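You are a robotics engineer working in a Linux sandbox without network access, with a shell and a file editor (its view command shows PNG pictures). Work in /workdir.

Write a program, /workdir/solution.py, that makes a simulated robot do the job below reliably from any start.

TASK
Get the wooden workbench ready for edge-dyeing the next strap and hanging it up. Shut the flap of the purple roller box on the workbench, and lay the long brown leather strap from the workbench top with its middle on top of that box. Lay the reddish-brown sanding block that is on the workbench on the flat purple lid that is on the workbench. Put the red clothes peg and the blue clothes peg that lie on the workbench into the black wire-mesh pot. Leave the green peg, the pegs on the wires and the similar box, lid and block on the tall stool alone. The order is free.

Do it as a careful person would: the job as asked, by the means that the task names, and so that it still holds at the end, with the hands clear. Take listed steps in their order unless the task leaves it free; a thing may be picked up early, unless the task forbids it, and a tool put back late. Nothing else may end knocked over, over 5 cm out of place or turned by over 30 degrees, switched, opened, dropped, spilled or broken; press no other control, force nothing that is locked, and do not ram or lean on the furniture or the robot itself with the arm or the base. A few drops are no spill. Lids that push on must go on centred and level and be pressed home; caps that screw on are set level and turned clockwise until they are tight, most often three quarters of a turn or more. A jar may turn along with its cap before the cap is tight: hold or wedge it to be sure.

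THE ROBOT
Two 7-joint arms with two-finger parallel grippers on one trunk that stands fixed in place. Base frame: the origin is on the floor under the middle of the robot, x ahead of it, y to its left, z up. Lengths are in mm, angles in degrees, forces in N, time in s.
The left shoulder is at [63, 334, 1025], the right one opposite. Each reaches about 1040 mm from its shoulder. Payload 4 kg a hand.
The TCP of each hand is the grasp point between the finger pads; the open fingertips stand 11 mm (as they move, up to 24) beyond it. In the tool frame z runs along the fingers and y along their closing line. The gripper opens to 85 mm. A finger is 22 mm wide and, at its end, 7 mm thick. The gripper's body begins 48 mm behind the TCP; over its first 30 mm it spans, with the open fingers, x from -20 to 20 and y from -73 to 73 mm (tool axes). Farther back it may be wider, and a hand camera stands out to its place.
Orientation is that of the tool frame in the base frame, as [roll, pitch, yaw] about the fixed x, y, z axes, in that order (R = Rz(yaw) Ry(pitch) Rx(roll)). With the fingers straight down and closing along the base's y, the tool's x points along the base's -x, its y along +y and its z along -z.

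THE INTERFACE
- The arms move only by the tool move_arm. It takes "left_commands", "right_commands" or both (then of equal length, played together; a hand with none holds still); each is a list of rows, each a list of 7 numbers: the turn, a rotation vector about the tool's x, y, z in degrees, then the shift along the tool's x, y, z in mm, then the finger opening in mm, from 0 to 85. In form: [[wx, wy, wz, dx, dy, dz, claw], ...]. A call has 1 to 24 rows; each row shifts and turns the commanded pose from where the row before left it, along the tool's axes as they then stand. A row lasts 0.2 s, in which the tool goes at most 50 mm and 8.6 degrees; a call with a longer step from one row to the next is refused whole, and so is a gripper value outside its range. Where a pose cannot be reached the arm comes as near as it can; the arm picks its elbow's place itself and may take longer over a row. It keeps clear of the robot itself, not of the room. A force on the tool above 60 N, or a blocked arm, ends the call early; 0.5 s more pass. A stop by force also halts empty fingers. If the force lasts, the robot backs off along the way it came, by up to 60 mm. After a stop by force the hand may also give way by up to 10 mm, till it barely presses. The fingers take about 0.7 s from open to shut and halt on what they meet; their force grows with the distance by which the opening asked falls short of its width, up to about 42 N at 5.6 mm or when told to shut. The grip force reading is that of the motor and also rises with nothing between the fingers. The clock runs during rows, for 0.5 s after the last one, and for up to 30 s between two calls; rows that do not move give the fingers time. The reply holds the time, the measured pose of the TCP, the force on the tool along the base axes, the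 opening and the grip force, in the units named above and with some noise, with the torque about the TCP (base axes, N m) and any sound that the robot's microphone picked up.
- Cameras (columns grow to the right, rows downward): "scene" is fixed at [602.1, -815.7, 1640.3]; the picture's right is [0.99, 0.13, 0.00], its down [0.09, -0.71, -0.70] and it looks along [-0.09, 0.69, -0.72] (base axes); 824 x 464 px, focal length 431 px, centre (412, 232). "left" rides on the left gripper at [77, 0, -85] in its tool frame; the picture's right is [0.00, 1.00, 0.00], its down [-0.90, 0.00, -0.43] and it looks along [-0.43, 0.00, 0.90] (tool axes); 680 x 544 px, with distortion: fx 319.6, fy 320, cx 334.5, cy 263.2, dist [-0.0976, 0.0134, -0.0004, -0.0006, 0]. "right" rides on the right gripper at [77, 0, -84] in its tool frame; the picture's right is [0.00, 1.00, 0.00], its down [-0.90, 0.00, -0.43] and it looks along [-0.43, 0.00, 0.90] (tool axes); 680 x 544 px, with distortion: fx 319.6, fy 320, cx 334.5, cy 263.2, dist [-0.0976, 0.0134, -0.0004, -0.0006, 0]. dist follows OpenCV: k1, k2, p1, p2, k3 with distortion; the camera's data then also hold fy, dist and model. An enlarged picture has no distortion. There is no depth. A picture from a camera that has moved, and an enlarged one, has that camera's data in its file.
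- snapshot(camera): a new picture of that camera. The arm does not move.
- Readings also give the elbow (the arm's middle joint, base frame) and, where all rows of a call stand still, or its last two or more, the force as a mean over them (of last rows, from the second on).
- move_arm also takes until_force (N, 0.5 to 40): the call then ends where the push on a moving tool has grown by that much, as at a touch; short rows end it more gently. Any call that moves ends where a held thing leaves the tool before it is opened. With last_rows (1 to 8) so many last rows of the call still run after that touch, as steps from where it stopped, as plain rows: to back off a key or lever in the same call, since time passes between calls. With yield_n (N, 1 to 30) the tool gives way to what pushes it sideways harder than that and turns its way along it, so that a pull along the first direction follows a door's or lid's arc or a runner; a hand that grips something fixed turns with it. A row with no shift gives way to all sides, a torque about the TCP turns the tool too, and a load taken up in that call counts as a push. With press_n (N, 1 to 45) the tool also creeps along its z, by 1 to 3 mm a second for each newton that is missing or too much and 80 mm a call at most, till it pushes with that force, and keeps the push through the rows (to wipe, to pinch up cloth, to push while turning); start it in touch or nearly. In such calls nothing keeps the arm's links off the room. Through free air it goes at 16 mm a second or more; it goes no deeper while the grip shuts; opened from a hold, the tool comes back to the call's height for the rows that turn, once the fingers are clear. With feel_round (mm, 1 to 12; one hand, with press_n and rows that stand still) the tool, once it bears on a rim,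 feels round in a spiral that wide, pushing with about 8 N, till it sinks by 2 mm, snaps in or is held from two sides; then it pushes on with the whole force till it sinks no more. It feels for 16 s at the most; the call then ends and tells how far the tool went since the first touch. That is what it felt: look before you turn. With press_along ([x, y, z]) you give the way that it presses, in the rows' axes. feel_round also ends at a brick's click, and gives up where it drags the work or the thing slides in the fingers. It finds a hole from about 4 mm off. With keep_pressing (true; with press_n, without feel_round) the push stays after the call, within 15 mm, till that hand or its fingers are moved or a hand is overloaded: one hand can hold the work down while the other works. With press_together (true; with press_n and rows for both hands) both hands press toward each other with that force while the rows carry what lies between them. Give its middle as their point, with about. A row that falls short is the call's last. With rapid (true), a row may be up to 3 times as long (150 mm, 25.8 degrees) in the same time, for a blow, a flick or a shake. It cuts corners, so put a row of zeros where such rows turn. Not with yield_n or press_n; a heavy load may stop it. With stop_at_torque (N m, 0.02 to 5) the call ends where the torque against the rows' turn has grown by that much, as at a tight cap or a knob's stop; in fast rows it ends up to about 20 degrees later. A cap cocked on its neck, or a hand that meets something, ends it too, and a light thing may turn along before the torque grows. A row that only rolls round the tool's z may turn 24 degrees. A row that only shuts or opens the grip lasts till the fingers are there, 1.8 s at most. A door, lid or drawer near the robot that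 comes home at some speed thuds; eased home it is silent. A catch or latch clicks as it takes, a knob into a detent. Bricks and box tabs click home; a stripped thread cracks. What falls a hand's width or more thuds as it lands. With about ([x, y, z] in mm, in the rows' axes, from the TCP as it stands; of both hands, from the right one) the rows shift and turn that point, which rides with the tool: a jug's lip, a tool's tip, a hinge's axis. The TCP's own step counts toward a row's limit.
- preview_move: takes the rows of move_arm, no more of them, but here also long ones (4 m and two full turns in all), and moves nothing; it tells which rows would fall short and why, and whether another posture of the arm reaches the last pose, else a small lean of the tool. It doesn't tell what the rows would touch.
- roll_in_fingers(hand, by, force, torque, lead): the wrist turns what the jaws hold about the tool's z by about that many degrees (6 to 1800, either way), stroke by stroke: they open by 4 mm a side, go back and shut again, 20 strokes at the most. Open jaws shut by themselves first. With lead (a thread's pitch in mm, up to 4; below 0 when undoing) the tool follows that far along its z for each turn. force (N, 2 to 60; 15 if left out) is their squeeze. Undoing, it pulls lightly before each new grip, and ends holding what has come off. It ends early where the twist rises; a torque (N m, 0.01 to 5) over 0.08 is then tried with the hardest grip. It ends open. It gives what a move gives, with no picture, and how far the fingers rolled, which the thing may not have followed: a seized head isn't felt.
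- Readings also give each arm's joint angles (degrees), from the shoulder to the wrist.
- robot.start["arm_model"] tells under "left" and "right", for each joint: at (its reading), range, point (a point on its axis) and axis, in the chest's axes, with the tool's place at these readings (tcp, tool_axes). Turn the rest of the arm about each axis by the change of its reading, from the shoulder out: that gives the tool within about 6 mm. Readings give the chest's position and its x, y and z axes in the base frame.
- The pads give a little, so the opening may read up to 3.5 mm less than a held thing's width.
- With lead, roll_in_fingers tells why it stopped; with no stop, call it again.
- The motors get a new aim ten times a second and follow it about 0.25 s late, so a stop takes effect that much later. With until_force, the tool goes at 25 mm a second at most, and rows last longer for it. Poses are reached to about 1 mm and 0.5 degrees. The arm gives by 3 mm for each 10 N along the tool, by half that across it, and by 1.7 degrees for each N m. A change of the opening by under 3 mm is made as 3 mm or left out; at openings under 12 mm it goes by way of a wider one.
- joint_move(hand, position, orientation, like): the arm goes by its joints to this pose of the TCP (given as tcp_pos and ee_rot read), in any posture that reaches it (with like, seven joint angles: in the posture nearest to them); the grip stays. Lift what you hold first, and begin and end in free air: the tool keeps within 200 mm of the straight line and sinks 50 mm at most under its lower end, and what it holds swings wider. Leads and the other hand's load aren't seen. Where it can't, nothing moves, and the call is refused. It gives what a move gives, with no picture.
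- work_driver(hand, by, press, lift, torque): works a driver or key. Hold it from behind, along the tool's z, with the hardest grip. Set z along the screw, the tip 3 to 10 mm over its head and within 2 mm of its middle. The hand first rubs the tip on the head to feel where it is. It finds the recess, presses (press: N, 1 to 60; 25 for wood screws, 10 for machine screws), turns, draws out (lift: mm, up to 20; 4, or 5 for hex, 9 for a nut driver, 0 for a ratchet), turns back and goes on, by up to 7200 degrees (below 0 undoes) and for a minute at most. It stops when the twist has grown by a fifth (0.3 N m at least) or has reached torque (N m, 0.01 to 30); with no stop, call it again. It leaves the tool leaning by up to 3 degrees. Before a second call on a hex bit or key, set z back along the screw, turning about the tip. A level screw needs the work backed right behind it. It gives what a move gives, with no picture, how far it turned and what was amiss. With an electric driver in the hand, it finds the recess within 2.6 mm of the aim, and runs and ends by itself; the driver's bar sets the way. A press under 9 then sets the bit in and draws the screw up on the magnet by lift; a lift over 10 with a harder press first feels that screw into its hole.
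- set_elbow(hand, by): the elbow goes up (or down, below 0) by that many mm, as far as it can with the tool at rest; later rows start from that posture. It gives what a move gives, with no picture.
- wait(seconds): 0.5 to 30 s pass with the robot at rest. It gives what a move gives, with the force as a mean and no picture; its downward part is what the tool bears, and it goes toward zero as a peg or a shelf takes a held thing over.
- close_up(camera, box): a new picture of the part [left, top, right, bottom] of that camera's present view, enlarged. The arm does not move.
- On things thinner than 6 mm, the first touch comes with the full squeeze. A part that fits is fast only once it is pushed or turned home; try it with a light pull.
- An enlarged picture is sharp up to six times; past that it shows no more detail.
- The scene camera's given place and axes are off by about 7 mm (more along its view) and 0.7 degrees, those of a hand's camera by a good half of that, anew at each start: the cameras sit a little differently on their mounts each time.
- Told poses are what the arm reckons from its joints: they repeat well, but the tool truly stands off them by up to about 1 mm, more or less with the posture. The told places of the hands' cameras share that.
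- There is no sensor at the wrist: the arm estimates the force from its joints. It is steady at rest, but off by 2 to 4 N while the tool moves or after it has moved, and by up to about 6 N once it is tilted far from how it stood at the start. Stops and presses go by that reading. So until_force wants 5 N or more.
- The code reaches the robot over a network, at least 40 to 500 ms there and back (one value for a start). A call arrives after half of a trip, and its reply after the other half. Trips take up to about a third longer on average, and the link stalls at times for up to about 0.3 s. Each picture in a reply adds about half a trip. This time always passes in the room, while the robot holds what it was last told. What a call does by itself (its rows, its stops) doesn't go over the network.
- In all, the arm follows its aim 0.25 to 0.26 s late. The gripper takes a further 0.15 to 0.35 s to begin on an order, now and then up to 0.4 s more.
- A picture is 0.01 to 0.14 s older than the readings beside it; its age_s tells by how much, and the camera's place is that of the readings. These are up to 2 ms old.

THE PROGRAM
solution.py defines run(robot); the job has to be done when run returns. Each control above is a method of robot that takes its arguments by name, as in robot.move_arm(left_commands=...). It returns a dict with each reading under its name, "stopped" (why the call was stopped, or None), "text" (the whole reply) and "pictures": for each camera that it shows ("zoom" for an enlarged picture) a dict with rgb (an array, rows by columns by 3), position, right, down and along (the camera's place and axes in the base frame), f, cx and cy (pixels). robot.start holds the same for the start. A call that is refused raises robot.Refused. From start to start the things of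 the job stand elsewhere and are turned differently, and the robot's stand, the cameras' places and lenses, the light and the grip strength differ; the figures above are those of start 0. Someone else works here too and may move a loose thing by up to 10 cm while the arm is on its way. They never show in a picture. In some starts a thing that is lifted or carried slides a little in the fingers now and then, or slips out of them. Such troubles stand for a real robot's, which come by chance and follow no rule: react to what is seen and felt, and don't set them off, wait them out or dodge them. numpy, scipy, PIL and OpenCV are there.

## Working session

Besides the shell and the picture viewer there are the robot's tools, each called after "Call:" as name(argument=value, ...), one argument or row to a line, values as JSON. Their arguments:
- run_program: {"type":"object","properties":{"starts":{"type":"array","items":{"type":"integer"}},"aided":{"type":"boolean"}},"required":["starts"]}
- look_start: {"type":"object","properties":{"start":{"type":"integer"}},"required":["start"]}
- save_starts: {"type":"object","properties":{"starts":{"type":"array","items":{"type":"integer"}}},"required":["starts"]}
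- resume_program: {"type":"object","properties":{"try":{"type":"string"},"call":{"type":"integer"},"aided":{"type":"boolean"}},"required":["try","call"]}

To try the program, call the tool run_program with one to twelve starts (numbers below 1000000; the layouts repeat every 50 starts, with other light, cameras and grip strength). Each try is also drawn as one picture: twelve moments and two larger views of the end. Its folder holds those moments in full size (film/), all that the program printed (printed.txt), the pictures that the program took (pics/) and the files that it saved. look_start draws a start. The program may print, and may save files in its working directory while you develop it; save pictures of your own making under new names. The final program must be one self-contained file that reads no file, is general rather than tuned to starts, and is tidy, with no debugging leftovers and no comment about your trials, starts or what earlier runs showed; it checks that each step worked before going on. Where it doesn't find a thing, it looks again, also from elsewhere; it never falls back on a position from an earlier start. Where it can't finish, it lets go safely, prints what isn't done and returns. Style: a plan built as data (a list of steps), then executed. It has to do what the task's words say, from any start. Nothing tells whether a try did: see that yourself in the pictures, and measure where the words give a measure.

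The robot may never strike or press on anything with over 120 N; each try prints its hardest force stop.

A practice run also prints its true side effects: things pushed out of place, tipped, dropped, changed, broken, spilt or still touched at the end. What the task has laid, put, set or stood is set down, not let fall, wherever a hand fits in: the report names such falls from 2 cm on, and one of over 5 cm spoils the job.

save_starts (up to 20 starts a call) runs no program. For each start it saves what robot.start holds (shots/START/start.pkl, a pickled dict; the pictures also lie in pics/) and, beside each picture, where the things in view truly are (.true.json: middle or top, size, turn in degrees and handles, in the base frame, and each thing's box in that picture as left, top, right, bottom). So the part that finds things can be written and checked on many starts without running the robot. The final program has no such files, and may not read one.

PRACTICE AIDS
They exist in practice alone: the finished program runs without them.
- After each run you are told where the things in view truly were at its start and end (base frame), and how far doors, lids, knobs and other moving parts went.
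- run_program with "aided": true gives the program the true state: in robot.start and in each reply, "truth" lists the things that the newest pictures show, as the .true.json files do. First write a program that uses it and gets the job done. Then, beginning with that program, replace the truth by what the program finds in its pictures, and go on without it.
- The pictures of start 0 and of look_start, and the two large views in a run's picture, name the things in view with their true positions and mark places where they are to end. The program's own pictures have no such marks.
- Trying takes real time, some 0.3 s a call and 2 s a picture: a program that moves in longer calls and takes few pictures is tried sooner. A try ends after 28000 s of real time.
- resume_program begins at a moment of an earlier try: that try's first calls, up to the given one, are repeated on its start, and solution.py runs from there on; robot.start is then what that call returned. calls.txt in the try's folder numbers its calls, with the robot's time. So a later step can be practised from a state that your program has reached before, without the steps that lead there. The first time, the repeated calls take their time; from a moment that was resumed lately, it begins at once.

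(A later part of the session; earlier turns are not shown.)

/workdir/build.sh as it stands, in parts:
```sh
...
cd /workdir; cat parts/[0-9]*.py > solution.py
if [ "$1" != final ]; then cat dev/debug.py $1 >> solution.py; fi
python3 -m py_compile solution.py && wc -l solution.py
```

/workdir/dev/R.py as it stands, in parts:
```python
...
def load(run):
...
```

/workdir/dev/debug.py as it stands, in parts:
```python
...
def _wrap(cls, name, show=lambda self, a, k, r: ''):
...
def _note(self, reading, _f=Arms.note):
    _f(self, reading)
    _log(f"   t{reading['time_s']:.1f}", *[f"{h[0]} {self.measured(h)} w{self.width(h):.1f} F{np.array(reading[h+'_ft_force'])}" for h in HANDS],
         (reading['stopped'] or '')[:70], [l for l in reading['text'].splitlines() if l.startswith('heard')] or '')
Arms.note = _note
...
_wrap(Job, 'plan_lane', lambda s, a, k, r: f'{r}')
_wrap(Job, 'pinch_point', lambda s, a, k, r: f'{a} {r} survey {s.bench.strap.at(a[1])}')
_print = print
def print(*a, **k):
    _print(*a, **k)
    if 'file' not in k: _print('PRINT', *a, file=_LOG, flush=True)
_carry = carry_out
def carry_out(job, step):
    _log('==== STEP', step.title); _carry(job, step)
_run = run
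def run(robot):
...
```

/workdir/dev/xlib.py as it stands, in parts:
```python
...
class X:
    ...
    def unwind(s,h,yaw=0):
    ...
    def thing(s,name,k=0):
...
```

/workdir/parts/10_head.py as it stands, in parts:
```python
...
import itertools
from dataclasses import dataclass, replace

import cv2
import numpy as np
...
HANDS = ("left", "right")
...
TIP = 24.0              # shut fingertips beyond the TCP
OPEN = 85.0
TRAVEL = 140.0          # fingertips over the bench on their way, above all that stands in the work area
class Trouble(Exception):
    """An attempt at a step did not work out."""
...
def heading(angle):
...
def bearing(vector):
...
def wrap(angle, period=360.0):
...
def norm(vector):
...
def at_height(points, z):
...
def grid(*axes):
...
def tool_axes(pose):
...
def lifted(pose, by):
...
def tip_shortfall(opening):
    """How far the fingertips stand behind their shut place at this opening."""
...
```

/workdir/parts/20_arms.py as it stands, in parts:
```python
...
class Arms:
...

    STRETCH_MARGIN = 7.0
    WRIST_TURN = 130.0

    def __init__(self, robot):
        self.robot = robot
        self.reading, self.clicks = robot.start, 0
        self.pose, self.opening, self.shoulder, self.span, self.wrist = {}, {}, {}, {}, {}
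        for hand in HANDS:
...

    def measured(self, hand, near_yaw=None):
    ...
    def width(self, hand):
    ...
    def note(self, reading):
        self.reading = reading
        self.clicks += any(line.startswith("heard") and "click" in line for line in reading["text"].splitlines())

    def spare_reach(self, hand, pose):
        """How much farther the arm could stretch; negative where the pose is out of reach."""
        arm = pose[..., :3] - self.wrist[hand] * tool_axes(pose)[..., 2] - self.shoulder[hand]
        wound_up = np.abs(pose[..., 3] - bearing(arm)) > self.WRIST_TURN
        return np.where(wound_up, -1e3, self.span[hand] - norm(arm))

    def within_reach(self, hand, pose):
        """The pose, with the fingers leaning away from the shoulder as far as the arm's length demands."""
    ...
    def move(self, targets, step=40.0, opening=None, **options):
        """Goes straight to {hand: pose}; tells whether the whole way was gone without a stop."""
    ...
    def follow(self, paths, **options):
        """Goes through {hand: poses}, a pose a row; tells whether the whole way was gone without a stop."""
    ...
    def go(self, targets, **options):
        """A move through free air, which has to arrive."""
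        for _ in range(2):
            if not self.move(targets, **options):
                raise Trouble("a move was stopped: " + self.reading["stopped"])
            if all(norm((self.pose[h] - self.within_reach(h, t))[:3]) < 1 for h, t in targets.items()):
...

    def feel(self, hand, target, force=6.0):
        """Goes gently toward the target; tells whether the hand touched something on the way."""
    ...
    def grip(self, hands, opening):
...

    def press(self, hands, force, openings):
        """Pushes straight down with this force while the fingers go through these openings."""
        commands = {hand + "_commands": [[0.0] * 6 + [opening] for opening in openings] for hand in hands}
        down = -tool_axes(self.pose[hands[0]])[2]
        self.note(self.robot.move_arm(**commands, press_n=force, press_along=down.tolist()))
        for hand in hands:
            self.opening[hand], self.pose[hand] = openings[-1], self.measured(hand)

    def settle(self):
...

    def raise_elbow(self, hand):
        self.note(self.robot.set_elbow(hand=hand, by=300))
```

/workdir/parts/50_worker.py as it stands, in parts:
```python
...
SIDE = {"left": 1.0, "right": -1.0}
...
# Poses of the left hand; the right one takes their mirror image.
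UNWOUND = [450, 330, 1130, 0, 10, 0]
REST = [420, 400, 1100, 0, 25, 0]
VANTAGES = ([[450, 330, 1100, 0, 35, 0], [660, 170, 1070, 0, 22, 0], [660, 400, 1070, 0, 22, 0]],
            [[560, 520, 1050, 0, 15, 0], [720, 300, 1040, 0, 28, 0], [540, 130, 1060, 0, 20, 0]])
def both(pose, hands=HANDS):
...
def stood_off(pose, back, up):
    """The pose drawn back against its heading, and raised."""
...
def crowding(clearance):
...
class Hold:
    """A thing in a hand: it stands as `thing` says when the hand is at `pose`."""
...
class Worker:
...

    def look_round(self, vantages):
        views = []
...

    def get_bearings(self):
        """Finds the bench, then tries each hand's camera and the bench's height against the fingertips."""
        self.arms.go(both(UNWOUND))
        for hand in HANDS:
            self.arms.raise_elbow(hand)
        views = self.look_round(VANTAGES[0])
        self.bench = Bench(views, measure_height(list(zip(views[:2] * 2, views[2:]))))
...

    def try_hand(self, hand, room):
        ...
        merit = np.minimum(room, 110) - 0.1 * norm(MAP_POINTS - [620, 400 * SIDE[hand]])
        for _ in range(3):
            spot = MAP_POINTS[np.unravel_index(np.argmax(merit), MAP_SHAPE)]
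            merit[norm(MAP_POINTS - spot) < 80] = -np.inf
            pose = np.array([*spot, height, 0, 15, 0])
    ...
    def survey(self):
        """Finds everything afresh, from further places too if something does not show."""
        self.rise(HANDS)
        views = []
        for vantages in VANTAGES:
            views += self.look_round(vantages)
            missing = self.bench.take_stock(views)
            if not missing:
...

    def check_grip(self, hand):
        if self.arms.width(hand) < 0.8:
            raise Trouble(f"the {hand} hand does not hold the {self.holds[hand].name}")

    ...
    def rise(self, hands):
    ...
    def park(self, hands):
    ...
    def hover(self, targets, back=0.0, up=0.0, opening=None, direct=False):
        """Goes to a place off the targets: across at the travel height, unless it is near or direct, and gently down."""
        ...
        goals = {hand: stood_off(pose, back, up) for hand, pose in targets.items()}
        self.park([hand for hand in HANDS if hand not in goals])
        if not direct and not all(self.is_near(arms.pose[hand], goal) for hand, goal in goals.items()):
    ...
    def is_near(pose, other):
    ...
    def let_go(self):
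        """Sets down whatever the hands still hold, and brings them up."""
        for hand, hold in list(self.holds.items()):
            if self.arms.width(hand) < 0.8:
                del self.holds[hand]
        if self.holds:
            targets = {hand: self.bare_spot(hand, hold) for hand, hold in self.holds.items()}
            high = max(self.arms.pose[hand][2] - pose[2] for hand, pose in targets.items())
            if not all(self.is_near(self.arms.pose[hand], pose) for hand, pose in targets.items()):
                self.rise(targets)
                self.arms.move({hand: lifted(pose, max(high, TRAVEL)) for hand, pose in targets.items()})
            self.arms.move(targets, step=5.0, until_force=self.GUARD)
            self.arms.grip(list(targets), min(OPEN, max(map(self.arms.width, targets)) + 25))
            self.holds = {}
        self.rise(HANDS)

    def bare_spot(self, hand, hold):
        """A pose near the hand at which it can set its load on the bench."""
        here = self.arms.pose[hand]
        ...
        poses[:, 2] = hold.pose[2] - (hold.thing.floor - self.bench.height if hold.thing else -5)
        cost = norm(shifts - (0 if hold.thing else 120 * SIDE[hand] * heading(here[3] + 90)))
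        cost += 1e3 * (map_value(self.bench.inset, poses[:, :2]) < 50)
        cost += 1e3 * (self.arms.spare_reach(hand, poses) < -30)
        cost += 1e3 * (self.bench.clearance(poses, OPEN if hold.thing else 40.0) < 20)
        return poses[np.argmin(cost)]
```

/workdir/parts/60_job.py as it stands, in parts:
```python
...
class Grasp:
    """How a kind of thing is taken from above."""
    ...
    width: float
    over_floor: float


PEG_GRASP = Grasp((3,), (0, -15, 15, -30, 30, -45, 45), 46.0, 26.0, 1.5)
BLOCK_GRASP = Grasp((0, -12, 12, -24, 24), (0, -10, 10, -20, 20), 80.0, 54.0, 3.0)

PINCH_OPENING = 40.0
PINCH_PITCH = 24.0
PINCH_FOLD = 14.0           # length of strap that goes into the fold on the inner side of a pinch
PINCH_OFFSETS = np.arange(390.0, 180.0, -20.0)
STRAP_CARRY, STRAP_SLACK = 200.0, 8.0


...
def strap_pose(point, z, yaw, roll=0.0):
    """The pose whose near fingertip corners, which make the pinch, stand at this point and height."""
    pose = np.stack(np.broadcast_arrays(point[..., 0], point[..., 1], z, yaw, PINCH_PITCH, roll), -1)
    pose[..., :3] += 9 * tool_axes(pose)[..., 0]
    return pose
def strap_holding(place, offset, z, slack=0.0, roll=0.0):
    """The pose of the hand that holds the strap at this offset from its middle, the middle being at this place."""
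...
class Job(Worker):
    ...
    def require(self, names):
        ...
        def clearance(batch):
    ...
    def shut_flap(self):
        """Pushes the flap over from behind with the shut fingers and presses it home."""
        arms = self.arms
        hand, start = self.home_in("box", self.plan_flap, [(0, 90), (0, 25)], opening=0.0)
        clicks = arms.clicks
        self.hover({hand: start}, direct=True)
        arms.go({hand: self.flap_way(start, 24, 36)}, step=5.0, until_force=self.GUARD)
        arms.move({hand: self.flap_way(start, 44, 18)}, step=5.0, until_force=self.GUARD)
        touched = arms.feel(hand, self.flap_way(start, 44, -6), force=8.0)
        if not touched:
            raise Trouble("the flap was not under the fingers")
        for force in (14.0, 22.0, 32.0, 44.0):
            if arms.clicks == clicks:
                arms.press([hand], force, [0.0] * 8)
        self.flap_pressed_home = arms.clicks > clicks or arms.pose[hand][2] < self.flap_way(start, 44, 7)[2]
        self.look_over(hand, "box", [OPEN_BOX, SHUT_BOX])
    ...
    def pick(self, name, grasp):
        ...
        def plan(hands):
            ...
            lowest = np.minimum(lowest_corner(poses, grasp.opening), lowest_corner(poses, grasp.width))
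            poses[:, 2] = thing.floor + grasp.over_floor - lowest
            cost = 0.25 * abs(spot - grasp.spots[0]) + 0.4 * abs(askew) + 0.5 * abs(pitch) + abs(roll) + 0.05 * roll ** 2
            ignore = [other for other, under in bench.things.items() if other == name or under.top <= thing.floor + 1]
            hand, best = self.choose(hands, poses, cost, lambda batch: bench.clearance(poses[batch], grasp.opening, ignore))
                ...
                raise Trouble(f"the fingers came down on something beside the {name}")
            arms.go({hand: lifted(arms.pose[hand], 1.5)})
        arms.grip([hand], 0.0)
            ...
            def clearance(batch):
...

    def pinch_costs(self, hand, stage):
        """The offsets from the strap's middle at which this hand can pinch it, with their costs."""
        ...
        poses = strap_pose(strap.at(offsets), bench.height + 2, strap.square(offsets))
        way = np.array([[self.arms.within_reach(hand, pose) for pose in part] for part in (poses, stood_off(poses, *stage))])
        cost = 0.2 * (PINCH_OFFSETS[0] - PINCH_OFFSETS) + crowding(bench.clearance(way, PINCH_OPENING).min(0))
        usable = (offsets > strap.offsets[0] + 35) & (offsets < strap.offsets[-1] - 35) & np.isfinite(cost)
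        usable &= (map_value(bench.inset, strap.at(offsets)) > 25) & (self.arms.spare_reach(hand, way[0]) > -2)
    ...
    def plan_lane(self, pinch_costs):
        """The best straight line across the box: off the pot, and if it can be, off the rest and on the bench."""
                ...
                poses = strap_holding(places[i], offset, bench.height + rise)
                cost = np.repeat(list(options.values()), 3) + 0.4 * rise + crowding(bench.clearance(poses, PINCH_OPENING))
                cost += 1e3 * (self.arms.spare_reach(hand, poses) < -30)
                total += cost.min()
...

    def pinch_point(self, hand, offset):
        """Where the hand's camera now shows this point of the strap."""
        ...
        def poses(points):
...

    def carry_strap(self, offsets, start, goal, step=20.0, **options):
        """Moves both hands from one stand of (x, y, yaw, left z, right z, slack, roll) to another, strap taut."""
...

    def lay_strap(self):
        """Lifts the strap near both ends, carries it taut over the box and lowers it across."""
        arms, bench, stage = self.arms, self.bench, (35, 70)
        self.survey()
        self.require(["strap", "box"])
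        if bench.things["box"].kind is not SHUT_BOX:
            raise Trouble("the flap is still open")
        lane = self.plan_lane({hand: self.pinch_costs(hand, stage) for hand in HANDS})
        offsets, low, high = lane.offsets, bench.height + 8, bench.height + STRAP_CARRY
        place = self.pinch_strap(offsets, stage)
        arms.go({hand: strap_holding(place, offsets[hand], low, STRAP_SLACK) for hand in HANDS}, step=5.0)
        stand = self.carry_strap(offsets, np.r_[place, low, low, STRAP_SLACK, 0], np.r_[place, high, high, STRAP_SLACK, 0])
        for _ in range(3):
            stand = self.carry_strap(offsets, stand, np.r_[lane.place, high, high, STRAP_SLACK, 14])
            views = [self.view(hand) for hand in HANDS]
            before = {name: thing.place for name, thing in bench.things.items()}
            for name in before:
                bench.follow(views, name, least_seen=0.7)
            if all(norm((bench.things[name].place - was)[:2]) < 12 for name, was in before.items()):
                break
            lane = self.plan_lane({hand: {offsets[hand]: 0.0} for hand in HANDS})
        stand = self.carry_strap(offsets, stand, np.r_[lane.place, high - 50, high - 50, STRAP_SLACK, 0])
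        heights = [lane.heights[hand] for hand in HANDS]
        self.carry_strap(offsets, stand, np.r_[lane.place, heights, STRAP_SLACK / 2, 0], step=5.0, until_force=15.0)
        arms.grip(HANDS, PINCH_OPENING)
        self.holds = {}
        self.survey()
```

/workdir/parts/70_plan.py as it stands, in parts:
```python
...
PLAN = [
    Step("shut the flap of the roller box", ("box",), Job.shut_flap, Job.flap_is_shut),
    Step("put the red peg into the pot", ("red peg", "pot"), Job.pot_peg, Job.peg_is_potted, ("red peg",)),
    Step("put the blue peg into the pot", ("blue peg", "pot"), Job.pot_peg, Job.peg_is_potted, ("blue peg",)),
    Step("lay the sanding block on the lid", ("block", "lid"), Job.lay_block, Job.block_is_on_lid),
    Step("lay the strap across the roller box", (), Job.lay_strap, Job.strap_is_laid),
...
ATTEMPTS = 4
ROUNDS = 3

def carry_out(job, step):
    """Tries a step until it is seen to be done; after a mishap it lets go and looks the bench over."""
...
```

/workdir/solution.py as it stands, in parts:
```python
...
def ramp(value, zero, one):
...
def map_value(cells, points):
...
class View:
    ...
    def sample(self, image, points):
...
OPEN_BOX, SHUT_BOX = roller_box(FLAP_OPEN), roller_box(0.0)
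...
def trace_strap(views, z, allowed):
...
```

View /workdir/pics/a.png

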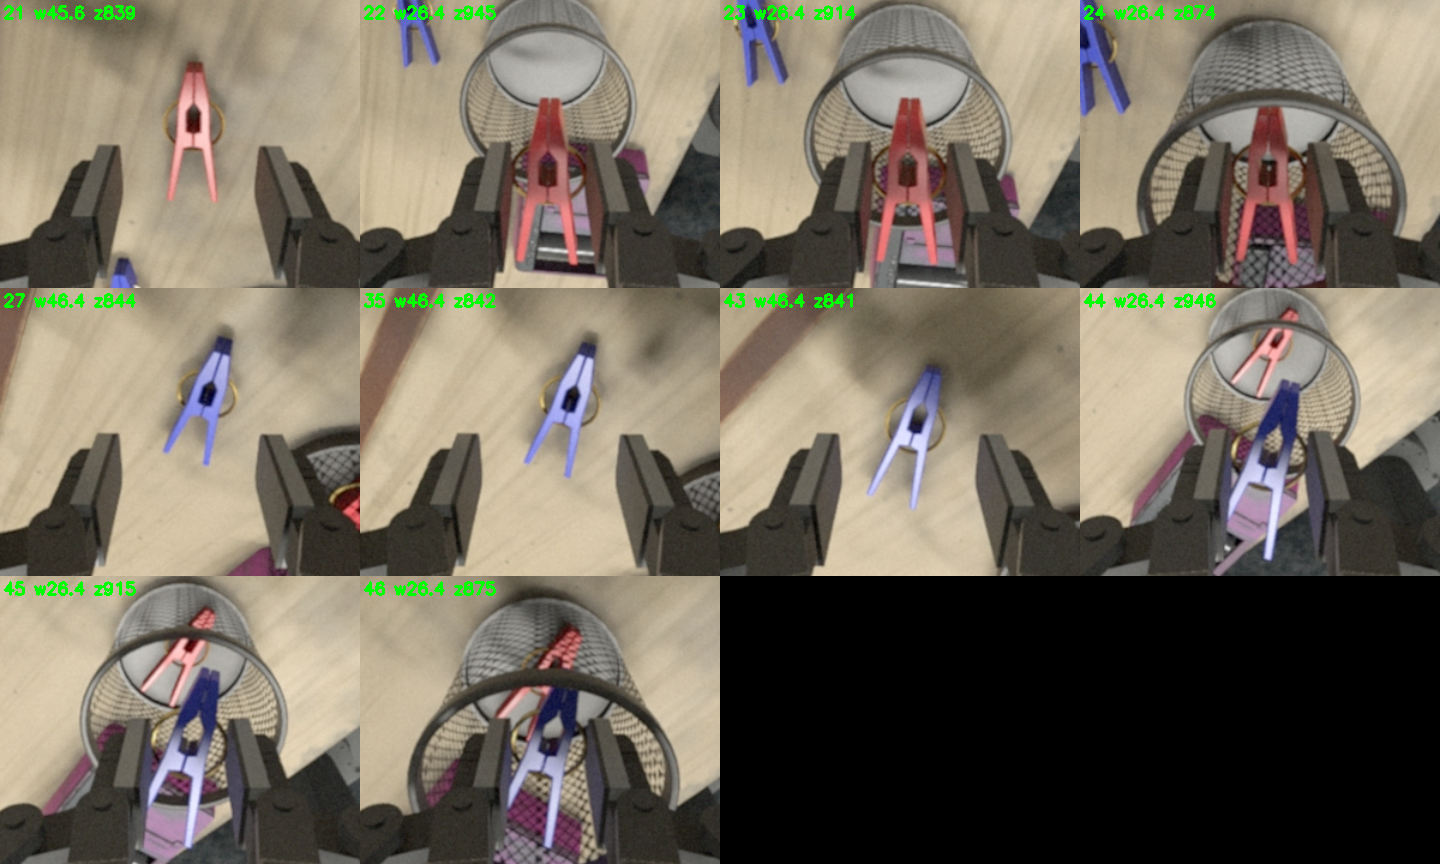

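```bash
cd /workdir && python3 - <<'E'
def edit(p, pairs):
    s=open(p).read()
    for a,b in pairs:
        assert s.count(a)==1,(p,a,s.count(a))
        s=s.replace(a,b)
    open(p,'w').write(s)

edit('parts/20_arms.py',[
('''    WRIST_TURN = 130.0
''','''    WRIST_TURN = 130.0
    PLAIN_POSTURE = [0, 20, 0, 75, 0, 70, 0]        # elbow up, no joint wound up
'''),
('''        self.reading, self.clicks = robot.start, 0
''','''        self.reading, self.clicks, self.slipped = robot.start, 0, set()
'''),
('''        self.clicks += any(line.startswith("heard") and "click" in line for line in reading["text"].splitlines())
''','''        self.clicks += any(line.startswith("heard") and "click" in line for line in reading["text"].splitlines())
        if self.stopped_by_slip():
            self.slipped |= {hand for hand in HANDS if hand + " hand" in reading["stopped"]}

    def stopped_by_slip(self):
        return "left the tool" in (self.reading["stopped"] or "")
'''),
('''        for _ in range(2):
            if not self.move(targets, **options):
                raise''','''        for _ in range(3):
            if not self.move(targets, **options) and not self.stopped_by_slip():
                raise'''),
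('''    def press(self, hands, force, openings):
        """Pushes straight down with this force while the fingers go through these openings."""
        commands = {hand + "_commands": [[0.0] * 6 + [opening] for opening in openings] for hand in hands}
        down = -tool_axes(self.pose[hands[0]])[2]
        self.note(self.robot.move_arm(**commands, press_n=force, press_along=down.tolist()))
        for hand in hands:
            self.opening[hand], self.pose[hand] = openings[-1], self.measured(hand)
''','''    def press(self, hand, force, openings):
        """Pushes straight down with this force while the fingers go through these openings."""
        commands = {hand + "_commands": [[0.0] * 6 + [opening] for opening in openings]}
        down = -tool_axes(self.pose[hand])[2]
        self.note(self.robot.move_arm(**commands, press_n=force, press_along=down.tolist()))
        self.opening[hand], self.pose[hand] = openings[-1], self.measured(hand)
'''),
('''    def raise_elbow(self, hand):
        self.note(self.robot.set_elbow(hand=hand, by=300))
''','''    def unwind(self, hand, pose):
        """Takes an arm whose joints are wound up to this pose in the plain posture."""
        if abs(np.subtract(self.reading[hand + "_joint angles"], self.PLAIN_POSTURE)).max() > 70:
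            tcp = pose[:3] - TIP * tool_axes(pose)[:, 2]
            self.note(self.robot.joint_move(hand=hand, position=tcp.tolist(), like=self.PLAIN_POSTURE,
                                            orientation=[float(180 + pose[5]), float(-pose[4]), float(pose[3])]))
            self.pose[hand] = self.measured(hand, near_yaw=pose[3])
'''),
])

edit('parts/50_worker.py',[
('''UNWOUND = [450, 330, 1130, 0, 10, 0]
REST = [420, 400, 1100, 0, 25, 0]
VANTAGES = ([[450, 330, 1100, 0, 35, 0], [660,''','''READY = [560, 330, 1070, 0, 20, 0]
REST = [430, 540, 1070, 0, 10, 0]
VANTAGES = ([READY, [660,'''),
('''        self.arms.go(both(UNWOUND))
        for hand in HANDS:
            self.arms.raise_elbow(hand)
        views''','''        self.unwind()
        views'''),
('''    def look_round(self, vantages):''','''    def unwind(self):
        for hand, pose in both(READY).items():
            try:
                self.arms.unwind(hand, pose)
            except self.robot.Refused:
                self.arms.move({hand: pose})

    def look_round(self, vantages):'''),
('''        self.rise(HANDS)
        views = []
''','''        self.rise(HANDS)
        self.arms.move(both(READY), opening=OPEN)
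        self.unwind()
        views = []
'''),
('''    def check_grip(self, hand):
        if self.arms.width(hand) < 0.8:
            raise''','''    def has_hold(self, hand):
        """Whether the hand still has its load. The thin strap can lie between fingers that read as shut."""
        return self.arms.width(hand) > 0.8 or (self.holds[hand].name == "strap" and hand not in self.arms.slipped)

    def check_grip(self, hand):
        if not self.has_hold(hand):
            raise'''),
('''        self.park([hand for hand in HANDS if hand not in goals])''',
 '''        self.park([hand for hand in HANDS if hand not in goals and hand not in self.holds])'''),
('''        for hand, hold in list(self.holds.items()):
            if self.arms.width(hand) < 0.8:
                del self.holds[hand]
        if self.holds:
            targets = {hand: self.bare_spot(hand, hold) for hand, hold in self.holds.items()}
            high = max(self.arms.pose[hand][2] - pose[2] for hand, pose in targets.items())
            if not all(self.is_near(self.arms.pose[hand], pose) for hand, pose in targets.items()):
                self.rise(targets)
                self.arms.move({hand: lifted(pose, max(high, TRAVEL)) for hand, pose in targets.items()})
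            self.arms.move(targets, step=5.0, until_force=self.GUARD)
            self.arms.grip(list(targets), min(OPEN, max(map(self.arms.width, targets)) + 25))
            self.holds = {}
        self.rise(HANDS)
''','''        arms = self.arms
        self.holds = {hand: hold for hand, hold in self.holds.items() if self.has_hold(hand)}
        if self.holds:
            self.rise([hand for hand in HANDS if hand not in self.holds])
            targets = {hand: self.bare_spot(hand, hold) for hand, hold in self.holds.items()}
            if not all(self.is_near(arms.pose[hand], pose) for hand, pose in targets.items()):
                self.rise(targets)
                arms.move({hand: lifted(pose, TRAVEL) for hand, pose in targets.items()})
            arms.move(targets, step=5.0, until_force=self.GUARD)
            arms.grip(list(targets), min(OPEN, max(map(arms.width, targets)) + 25))
            self.holds = {}
        self.rise(HANDS)
'''),
('''        """A pose near the hand at which it can set its load on the bench."""''',
 '''        """A pose near the hand at which it can set its load on the bench; a hanging strap is drawn out straight."""'''),
('''        cost = norm(shifts - (0 if hold.thing else 120 * SIDE[hand] * heading(here[3] + 90)))
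''','''        hanging = here[2] - poses[0, 2] if hold.name == "strap" and len(self.holds) == 1 else 0.0
        cost = norm(shifts - 0.7 * hanging * (hanging > 80) * SIDE[hand] * heading(here[3] + 90))
'''),
('''        cost += 1e3 * (self.bench.clearance(poses, OPEN if hold.thing else 40.0) < 20)
''','''        cost += 1e3 * ramp(self.bench.clearance(poses, OPEN if hold.thing else 30.0), 20 if hold.thing else 8, 0)
'''),
])

edit('parts/60_job.py',[
('''    over_floor: float


PEG_GRASP = Grasp((3,), (0, -15, 15, -30, 30, -45, 45), 46.0, 26.0, 1.5)
BLOCK_GRASP = Grasp((0, -12, 12, -24, 24), (0, -10, 10, -20, 20), 80.0, 54.0, 3.0)

PINCH_OPENING = 40.0
PINCH_PITCH = 24.0
PINCH_FOLD = 14.0           # length of strap that goes into the fold on the inner side of a pinch
PINCH_OFFSETS = np.arange(390.0, 180.0, -20.0)
''','''    lowest: float           # the fingertips stay between these heights over the thing's floor
    highest: float


PEG_GRASP = Grasp((3,), (0, -15, 15, -25, 25, -35, 35, -45, 45), 46.0, 26.0, 0.5, 3.5)
BLOCK_GRASP = Grasp((0, -12, 12, -24, 24), (0, -10, 10, -20, 20), 80.0, 54.0, 2.0, 8.0)

PINCH_OPENING = 52.0
PINCH_PITCH = 24.0
PINCH_FOLD = 19.0           # length of strap that goes into the fold on the inner side of a pinch
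PINCH_STAGE = (35.0, 70.0)  # from how far back and up the hand looks at the strap
PINCH_LIFT = 45.0
PINCH_OFFSETS = np.arange(380.0, 170.0, -20.0)
'''),
("pose[..., :3] += 9 * tool_axes","pose[..., :3] += 7 * tool_axes"),
("arms.press([hand], force,","arms.press(hand, force,"),
('''            poses[:, 2] = thing.floor + grasp.over_floor - lowest
            cost = 0.25 * abs(spot - grasp.spots[0]) + 0.4 * abs(askew) + 0.5 * abs(pitch) + abs(roll) + 0.05 * roll ** 2
''','''            poses[:, 2] = thing.floor + grasp.lowest - lowest
            upper_tip = poses[:, 2] + tip_shortfall(grasp.width) + grasp.width / 2 * np.sin(np.radians(abs(roll)))
            cost = 0.25 * abs(spot - grasp.spots[0]) + 0.4 * abs(askew) + 0.5 * abs(pitch) + abs(roll)
            cost += 6 * np.maximum(upper_tip - thing.floor - grasp.highest, 0) ** 2
'''),
("arms.go({hand: lifted(arms.pose[hand], 1.5)})","arms.move({hand: lifted(arms.pose[hand], 1.0)})"),
("def pinch_costs(self, hand, stage):","def pinch_costs(self, hand):"),
('''        way = np.array([[self.arms.within_reach(hand, pose) for pose in part] for part in (poses, stood_off(poses, *stage))])
''','''        way = np.array([[self.arms.within_reach(hand, pose) for pose in part]
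                        for part in (poses, stood_off(poses, *PINCH_STAGE))])
'''),
])
s=open('parts/60_job.py').read()
i=s.index('    def pinch_point(self'); j=s.index('    def carry_strap(self')
s=s[:i]+'''    def pinch_pose(self, hand, offset, slid):
        """The pose for a pinch at this offset as the hand's camera now shows the strap, which may have slid along."""
        bench, strap, view = self.bench, self.bench.strap, self.view(hand)
        line = trace_strap([view], bench.height + 2, bench.work_area())
        if line is None:
            raise Trouble("the strap is not where it was")
        end, along = strap.line[-1 if offset > 0 else 0], heading(strap.square(offset) + 90)
        around_end = end + grid([-35, 35], [-35, 35])
        if view.sample(view.seen, at_height(around_end, bench.height)).min() > 0.9 and map_value(bench.inset, end) > 25:
            slid = (line[[0, -1]][norm(line[[0, -1]] - end).argmin()] - end) @ along
        point = strap.at(offset) + slid * along
        nearest = norm(line - point).argmin()
        stretch = line[max(nearest - 15, 0):nearest + 16]
        pose = strap_pose(line[nearest], bench.height + 2, wrap(bearing(stretch[-1] - stretch[0]) - 90, 180))
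        if abs(slid) > 50 or norm(line[nearest] - point) > 25 or bench.clearance(pose, PINCH_OPENING) < 0:
            raise Trouble("the strap is not where it was")
        return pose

    def pinch(self, hand, offset, slid):
        """Pinches up a fold of the strap and lifts it a little, with slack toward the middle; gives where it took it."""
        arms, bench = self.arms, self.bench
        for spot in offset - SIDE[hand] * np.array([0, 12, 5, 18]):
            rough = strap_pose(bench.strap.at(spot + slid), bench.height + 2, bench.strap.square(spot))
            self.hover({hand: rough}, *PINCH_STAGE, opening=PINCH_OPENING, direct=spot != offset)
            pose = self.pinch_pose(hand, spot, slid)
            self.hover({hand: pose}, up=12, direct=True)
            if not arms.feel(hand, lifted(pose, -10)) or arms.pose[hand][2] > pose[2] + 8:
                raise Trouble(f"the {hand} hand did not come down on the strap")
            arms.slipped.discard(hand)
            arms.press(hand, 10.0, [PINCH_OPENING] * 2 + [0.0] * 6)
            self.holds[hand] = Hold("strap", pose)
            inward = -SIDE[hand] * heading(pose[3] + 90)
            arms.go({hand: pose + [*(PINCH_LIFT / 2 * inward), PINCH_LIFT, 0, 0, 0]}, step=10.0)
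            if arms.width(hand) > 1.2:
                return spot, pose[:2] - 7 * tool_axes(pose)[:2, 0]
            arms.go({hand: lifted(pose, 6)}, step=10.0)
            arms.grip([hand], PINCH_OPENING)
            del self.holds[hand]
        raise Trouble(f"the {hand} hand cannot pinch up the strap")

    def pinch_strap(self, wanted):
        """Takes the strap near each end; gives the offsets, and the place of the straight line between the pinches."""
        left, left_point = self.pinch("left", wanted["left"], 0.0)
        right, right_point = self.pinch("right", wanted["right"], PINCH_FOLD)
        chord = left_point - right_point
        return {"left": left, "right": right}, np.append(left_point - chord * left / (left - right), bearing(chord) - 90)

'''+s[j:]
i=s.index('    def lay_strap(self')
s=s[:i]+'''    def lay_strap(self):
        """Lifts the strap near both ends, carries it taut over the box and lowers it across."""
        arms, bench = self.arms, self.bench
        self.survey()
        self.require(["strap", "box"])
        if bench.things["box"].kind is not SHUT_BOX:
            raise Trouble("the flap is still open")
        lane = self.plan_lane({hand: self.pinch_costs(hand) for hand in HANDS})
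        offsets, place = self.pinch_strap(lane.offsets)
        low, high = bench.height + PINCH_LIFT, bench.height + STRAP_CARRY
        arms.go({hand: strap_holding(place, offsets[hand], low, STRAP_SLACK) for hand in HANDS}, step=5.0)
        stand = np.r_[place, low, low, STRAP_SLACK, 0]
        stand = self.carry_strap(offsets, stand, np.r_[place, high, high, STRAP_SLACK, 0])
        lane = self.plan_lane({hand: {offsets[hand]: 0.0} for hand in HANDS})
        for _ in range(3):
            stand = self.carry_strap(offsets, stand, np.r_[lane.place, high, high, STRAP_SLACK, 14])
            views = [self.view(hand) for hand in HANDS]
            before = {name: thing.place for name, thing in bench.things.items()}
            for name in before:
                bench.follow(views, name, least_seen=0.7)
            if all(norm((bench.things[name].place - was)[:2]) < 12 for name, was in before.items()):
                break
            lane = self.plan_lane({hand: {offsets[hand]: 0.0} for hand in HANDS})
        stand = self.carry_strap(offsets, stand, np.r_[lane.place, high - 50, high - 50, STRAP_SLACK, 0])
        heights = [lane.heights[hand] for hand in HANDS]
        self.carry_strap(offsets, stand, np.r_[lane.place, heights, STRAP_SLACK / 2, 0], step=5.0, until_force=15.0)
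        arms.grip(HANDS, RELEASE_OPENING)
        self.holds = {}
        self.survey()
'''
s=s.replace('''STRAP_CARRY, STRAP_SLACK = 200.0, 8.0
''','''STRAP_CARRY, STRAP_SLACK, RELEASE_OPENING = 200.0, 8.0, 40.0
''').replace("0.4 * rise + crowding(bench.clearance(poses, PINCH_OPENING))","0.4 * rise\n                cost += crowding(bench.clearance(poses, RELEASE_OPENING))")
open('parts/60_job.py','w').write(s)

s=open('parts/70_plan.py').read()
i=s.index('def carry_out')
s=s[:i]+'''def attempt(title, *actions):
    """Runs the actions in turn; tells whether all went through, and says why if not."""
    try:
        for action in actions:
            action()
    except Exception as mishap:
        print(f"{title}: {mishap}")
        return False
    return True


def persist(title, *actions):
    if not any(attempt(title, *actions) for _ in range(ATTEMPTS)):
        raise Trouble(title + " failed")


def carry_out(job, step):
    """Tries a step until it is seen to be done; after a mishap it lets go and looks the bench over."""
    for _ in range(ATTEMPTS):
        if step.is_done(job, *step.arguments):
            return
        if not attempt(step.title, partial(job.require, step.needs), partial(step.action, job, *step.arguments)):
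            persist("looking the bench over", job.let_go, job.survey)


def left_to_do(job):
    return [step for step in PLAN if job.bench is None or not step.is_done(job, *step.arguments)]


def work(job):
    persist("finding the bench", job.get_bearings, job.survey)
    for _ in range(ROUNDS):
        for step in left_to_do(job):
            carry_out(job, step)


def run(robot):
    job = Job(robot)
    attempt("giving up", partial(work, job))
    if job.bench is not None:
        attempt("clearing the hands", job.let_go, partial(job.park, HANDS))
    print("\\n".join("not done: " + step.title for step in left_to_do(job)) or "all steps are done")
'''
open('parts/70_plan.py','w').write(s)
edit('parts/10_head.py',[("from dataclasses import dataclass, replace\n","from dataclasses import dataclass, replace\nfrom functools import partial\n")])
edit('dev/debug.py',[
("_wrap(Job, 'pinch_point', lambda s, a, k, r: f'{a} {r} survey {s.bench.strap.at(a[1])}')","_wrap(Job, 'pinch_pose', lambda s, a, k, r: f'{a} {r} survey {s.bench.strap.at(a[1])}')\n_wrap(Worker, 'bare_spot', lambda s, a, k, r: f'{a[0]} {r}')"),
("F{np.array(reading[h+'_ft_force'])}\" for h in HANDS],","F{np.array(reading[h+'_ft_force'])} q{np.array(reading[h+'_joint angles']).astype(int)[:4]}\" for h in HANDS],"),
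("if l.startswith('heard')] or '')","if l.startswith('heard') or 'out of reach' in l] or '')"),
("    if 'file' not in k: _print('PRINT', *a, file=_LOG, flush=True)\n","""    if 'file' not in k:
        _print('PRINT', *a, file=_LOG, flush=True)
        import sys
        if sys.exc_info()[0] not in (None, Trouble): _print(_tb.format_exc()[-700:])
"""),
])
E
./build.sh; python3 -m pyflakes solution.py 2>/dev/null | head
```

```text
1491 solution.py
```

Call:
run_program(
  starts=[0,8,9,13],
  aided=true,
)

```text
start 0: the program ran to its end; ended at 501 s after 247 calls; force stops 0; side effects: none; picture: runs/014_start0/film.png
truly, at the start (base frame, mm): sanding block middle [716.0, 500.0, 808.0], turned 73.0 degrees; roller box lid middle [682.0, 200.0, 810.0], turned -177.0 degrees; clothes peg middle [690.0, -179.0, 806.0], turned -44.0 degrees; pen pot middle [643.0, -476.0, 849.0], turned 48.0 degrees; clothes peg middle [690.0, -299.0, 806.0], turned -45.0 degrees; roller box flap middle [604.0, -126.0, 858.0], turned to 115.0 degrees (shut 0.0, open 115.0); 19 mm leather strap middle [786.0, 85.0, 801.0], its own corners [[770.0, -71.0, 801.0], [804.0, -355.0, 801.0], [804.0, 525.0, 801.0], [785.0, 525.0, 801.0]], 100% lying open; roller box middle [589.0, -63.0, 816.0], turned 110.0 degrees; dye roller middle [580.0, -42.0, 821.0], turned to -0.0 degrees (shut 0.0, open 360.0)
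truly, at the end (base frame, mm): sanding block middle [682.0, 195.0, 828.0], turned 6.0 degrees; roller box lid middle [682.0, 200.0, 810.0], turned -177.0 degrees; clothes peg middle [639.0, -480.0, 823.0], turned -1.0 degrees; pen pot middle [643.0, -475.0, 849.0], turned 48.0 degrees; clothes peg middle [644.0, -480.0, 810.0], turned 2.0 degrees; roller box flap middle [604.0, -90.0, 831.0], turned to -0.0 degrees (shut 0.0, open 115.0); 19 mm leather strap middle [598.0, 19.0, 809.0], its own corners [[620.0, -134.0, 827.0], [733.0, -391.0, 801.0], [507.0, 444.0, 805.0], [488.0, 440.0, 805.0]], 100% lying open; roller box middle [607.0, -65.0, 816.0], turned 100.0 degrees; peg jaw middle [645.0, -480.0, 823.0], turned to -0.0 degrees (shut 0.0, open 27.0); peg jaw middle [650.0, -481.0, 810.0], turned to -0.0 degrees (shut 0.0, open 27.0)
truly, parts that move: roller box flap turns from 0 (shut) to 115 (open) degrees: 115 at the start, -0 to 115 on the way, -0 at the end; dye roller turns from 0 (shut) to 360 (open) degrees: -0 at the start, -1.3 to 25.4 on the way, 25.4 at the end; peg jaw turns from 0 (shut) to 27 (open) degrees: -0 at the start, -0 to -0 on the way, -0 at the end; peg jaw turns from 0 (shut) to 27 (open) degrees: -0 at the start, -0 to -0 on the way, -0 at the end; desk fan vanes turns from 0 (shut) to 180 (open) degrees: 0 at the start, 0 to 0 on the way, 0 at the end; peg jaw turns from 0 (shut) to 27 (open) degrees: -0 at the start, -0 to -0 on the way, -0 at the end; buckle prong turns from 0 (shut) to 170 (open) degrees: -0 at the start, -0 to -0 on the way, -0 at the end; peg jaw turns from 0 (shut) to 27 (open) degrees: -0 at the start, -0 to -0 on the way, -0 at the end
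lay the strap across the roller box: the strap is not where it was
lay the strap across the roller box: carrying the strap was stopped: stopped in row 24 (left hand): the arm was blocked; the commanded pose is now the measured one
all steps are done

start 8: the program ran to its end; ended at 415 s after 248 calls; force stops 0; side effects: none; picture: runs/014_start8/film.png
truly, at the start (base frame, mm): sanding block middle [755.0, 532.0, 808.0], turned -176.0 degrees; roller box lid middle [618.0, 294.0, 810.0], turned -79.0 degrees; clothes peg middle [790.0, -179.0, 806.0], turned -44.0 degrees; pen pot middle [714.0, -34.0, 849.0], turned -98.0 degrees; clothes peg middle [790.0, -299.0, 806.0], turned -44.0 degrees; roller box flap middle [824.0, 204.0, 858.0], turned to 115.0 degrees (shut 0.0, open 115.0); 19 mm leather strap middle [886.0, 85.0, 801.0], its own corners [[870.0, -71.0, 801.0], [904.0, -355.0, 801.0], [904.0, 525.0, 801.0], [885.0, 525.0, 801.0]], 100% lying open; roller box middle [807.0, 141.0, 816.0], turned -99.0 degrees
truly, at the end (base frame, mm): sanding block middle [621.0, 300.0, 828.0], turned 99.0 degrees; roller box lid middle [618.0, 294.0, 810.0], turned -79.0 degrees; clothes peg middle [723.0, -28.0, 818.0], turned 24.0 degrees; pen pot middle [713.0, -28.0, 849.0], turned -101.0 degrees; clothes peg middle [706.0, -32.0, 810.0], turned 17.0 degrees; roller box flap middle [818.0, 164.0, 831.0], turned to -0.0 degrees (shut 0.0, open 115.0); 19 mm leather strap middle [794.0, 168.0, 809.0], its own corners [[784.0, 18.0, 806.0], [812.0, -266.0, 801.0], [797.0, 603.0, 801.0], [778.0, 602.0, 801.0]], 100% lying open; roller box middle [807.0, 141.0, 816.0], turned -99.0 degrees
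truly, parts that move: roller box flap turns from 0 (shut) to 115 (open) degrees: 115 at the start, -0 to 115 on the way, -0 at the end; dye roller turns from 0 (shut) to 360 (open) degrees: -0 at the start, -12.3 to 0.1 on the way, -12.3 at the end; peg jaw turns from 0 (shut) to 27 (open) degrees: -0 at the start, -0 to -0 on the way, -0 at the end; peg jaw turns from 0 (shut) to 27 (open) degrees: -0 at the start, -0 to -0 on the way, -0 at the end; peg jaw turns from 0 (shut) to 27 (open) degrees: -0 at the start, -0 to -0 on the way, -0 at the end; desk fan vanes turns from 0 (shut) to 180 (open) degrees: 0 at the start, 0 to 0 on the way, 0 at the end; peg jaw turns from 0 (shut) to 27 (open) degrees: -0 at the start, -0 to -0 on the way, -0 at the end; peg jaw turns from 0 (shut) to 27 (open) degrees: -0 at the start, -0 to -0 on the way, -0 at the end
put the red peg into the pot: the red peg does not go into the pot
all steps are done

start 9: the program ran to its end; ended at 310 s after 162 calls; force stops 0; side effects: none; picture: runs/014_start9/film.png
truly, at the start (base frame, mm): sanding block middle [821.0, 167.0, 808.0], turned 69.0 degrees; roller box lid middle [640.0, 248.0, 810.0], turned 94.0 degrees; clothes peg middle [790.0, -179.0, 806.0], turned -43.0 degrees; pen pot middle [699.0, -178.0, 849.0], turned -90.0 degrees; clothes peg middle [790.0, -299.0, 806.0], turned -45.0 degrees; roller box flap middle [642.0, -122.0, 858.0], turned to 115.0 degrees (shut 0.0, open 115.0); 19 mm leather strap middle [886.0, 85.0, 801.0], its own corners [[870.0, -71.0, 801.0], [904.0, -355.0, 801.0], [904.0, 525.0, 801.0], [885.0, 525.0, 801.0]], 100% lying open; roller box middle [640.0, -57.0, 816.0], turned 98.0 degrees; dye roller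 middle [636.0, -34.0, 821.0], turned to -0.0 degrees (shut 0.0, open 360.0)
truly, at the end (base frame, mm): sanding block middle [642.0, 246.0, 828.0], turned 95.0 degrees; roller box lid middle [640.0, 248.0, 810.0], turned 94.0 degrees; clothes peg middle [710.0, -177.0, 817.0], turned -161.0 degrees; pen pot middle [699.0, -179.0, 849.0], turned -90.0 degrees; clothes peg middle [691.0, -181.0, 810.0], turned -170.0 degrees; roller box flap middle [636.0, -82.0, 831.0], turned to -0.0 degrees (shut 0.0, open 115.0); 19 mm leather strap middle [652.0, -53.0, 809.0], its own corners [[602.0, -196.0, 805.0], [586.0, -481.0, 802.0], [766.0, 366.0, 801.0], [748.0, 370.0, 801.0]], 100% lying open; roller box middle [640.0, -57.0, 816.0], turned 98.0 degrees
truly, parts that move: roller box flap turns from 0 (shut) to 115 (open) degrees: 115 at the start, -0 to 115 on the way, -0 at the end; dye roller turns from 0 (shut) to 360 (open) degrees: -0 at the start, -2.2 to 17.6 on the way, 17.6 at the end; peg jaw turns from 0 (shut) to 27 (open) degrees: -0 at the start, -0 to -0 on the way, -0 at the end; peg jaw turns from 0 (shut) to 27 (open) degrees: -0 at the start, -0 to -0 on the way, -0 at the end; peg jaw turns from 0 (shut) to 27 (open) degrees: -0 at the start, -0 to -0 on the way, -0 at the end; peg jaw turns from 0 (shut) to 27 (open) degrees: -0 at the start, -0 to -0 on the way, -0 at the end; peg jaw turns from 0 (shut) to 27 (open) degrees: -0 at the start, -0 to -0 on the way, -0 at the end; peg jaw turns from 0 (shut) to 27 (open) degrees: -0 at the start, -0 to -0 on the way, -0 at the end
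all steps are done

start 13: the program ran to its end; ended at 319 s after 172 calls; force stops 0; side effects: none; picture: runs/014_start13/film.png
truly, at the start (base frame, mm): sanding block middle [723.0, 384.0, 808.0], turned -175.0 degrees; roller box lid middle [624.0, 133.0, 810.0], turned 54.0 degrees; clothes peg middle [740.0, -179.0, 806.0], turned -44.0 degrees; pen pot middle [700.0, -424.0, 849.0], turned -8.0 degrees; clothes peg middle [740.0, -299.0, 806.0], turned -44.0 degrees; roller box flap middle [694.0, -243.0, 858.0], turned to 115.0 degrees (shut 0.0, open 115.0); 19 mm leather strap middle [836.0, 85.0, 801.0], its own corners [[820.0, -71.0, 801.0], [854.0, -355.0, 801.0], [854.0, 525.0, 801.0], [835.0, 525.0, 801.0]], 100% lying open; roller box middle [635.0, -215.0, 816.0], turned 161.0 degrees; dye roller middle [613.0, -209.0, 821.0], turned to -0.0 degrees (shut 0.0, open 360.0); peg jaw middle [745.0, -300.0, 806.0], turned to -0.0 degrees (shut 0.0, open 27.0)
truly, at the end (base frame, mm): sanding block middle [624.0, 128.0, 828.0], turned -125.0 degrees; roller box lid middle [624.0, 133.0, 810.0], turned 54.0 degrees; clothes peg middle [703.0, -433.0, 823.0], turned -175.0 degrees; pen pot middle [700.0, -424.0, 849.0], turned -8.0 degrees; clothes peg middle [700.0, -421.0, 810.0], turned -177.0 degrees; roller box flap middle [656.0, -230.0, 831.0], turned to -0.0 degrees (shut 0.0, open 115.0); 19 mm leather strap middle [637.0, -188.0, 808.0], its own corners [[573.0, -325.0, 806.0], [533.0, -606.0, 792.0], [791.0, 218.0, 802.0], [773.0, 224.0, 802.0]], 100% lying open; roller box middle [635.0, -215.0, 816.0], turned 161.0 degrees; peg jaw middle [705.0, -428.0, 823.0], turned to -0.0 degrees (shut 0.0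, open 27.0); peg jaw middle [706.0, -422.0, 810.0], turned to -0.0 degrees (shut 0.0, open 27.0)
truly, parts that move: roller box flap turns from 0 (shut) to 115 (open) degrees: 115 at the start, -0 to 115 on the way, -0 at the end; dye roller turns from 0 (shut) to 360 (open) degrees: -0 at the start, -5.3 to 0.1 on the way, -4.7 at the end; peg jaw turns from 0 (shut) to 27 (open) degrees: -0 at the start, -0 to -0 on the way, -0 at the end; peg jaw turns from 0 (shut) to 27 (open) degrees: -0 at the start, -0 to -0 on the way, -0 at the end; peg jaw turns from 0 (shut) to 27 (open) degrees: -0 at the start, -0 to -0 on the way, -0 at the end; buckle prong turns from 0 (shut) to 170 (open) degrees: -0 at the start, -0 to -0 on the way, -0 at the end; buckle prong turns from 0 (shut) to 170 (open) degrees: -0 at the start, -0 to -0 on the way, -0 at the end; desk fan speed dial turns from 0 (shut) to 120 (open) degrees: 0 at the start, 0 to 0 on the way, 0 at the end
trying the left hand: the fingertips do not stand out against the bench
trying the left hand: the fingertips do not stand out against the bench
trying the left hand: the fingertips do not stand out against the bench
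all steps are done
```

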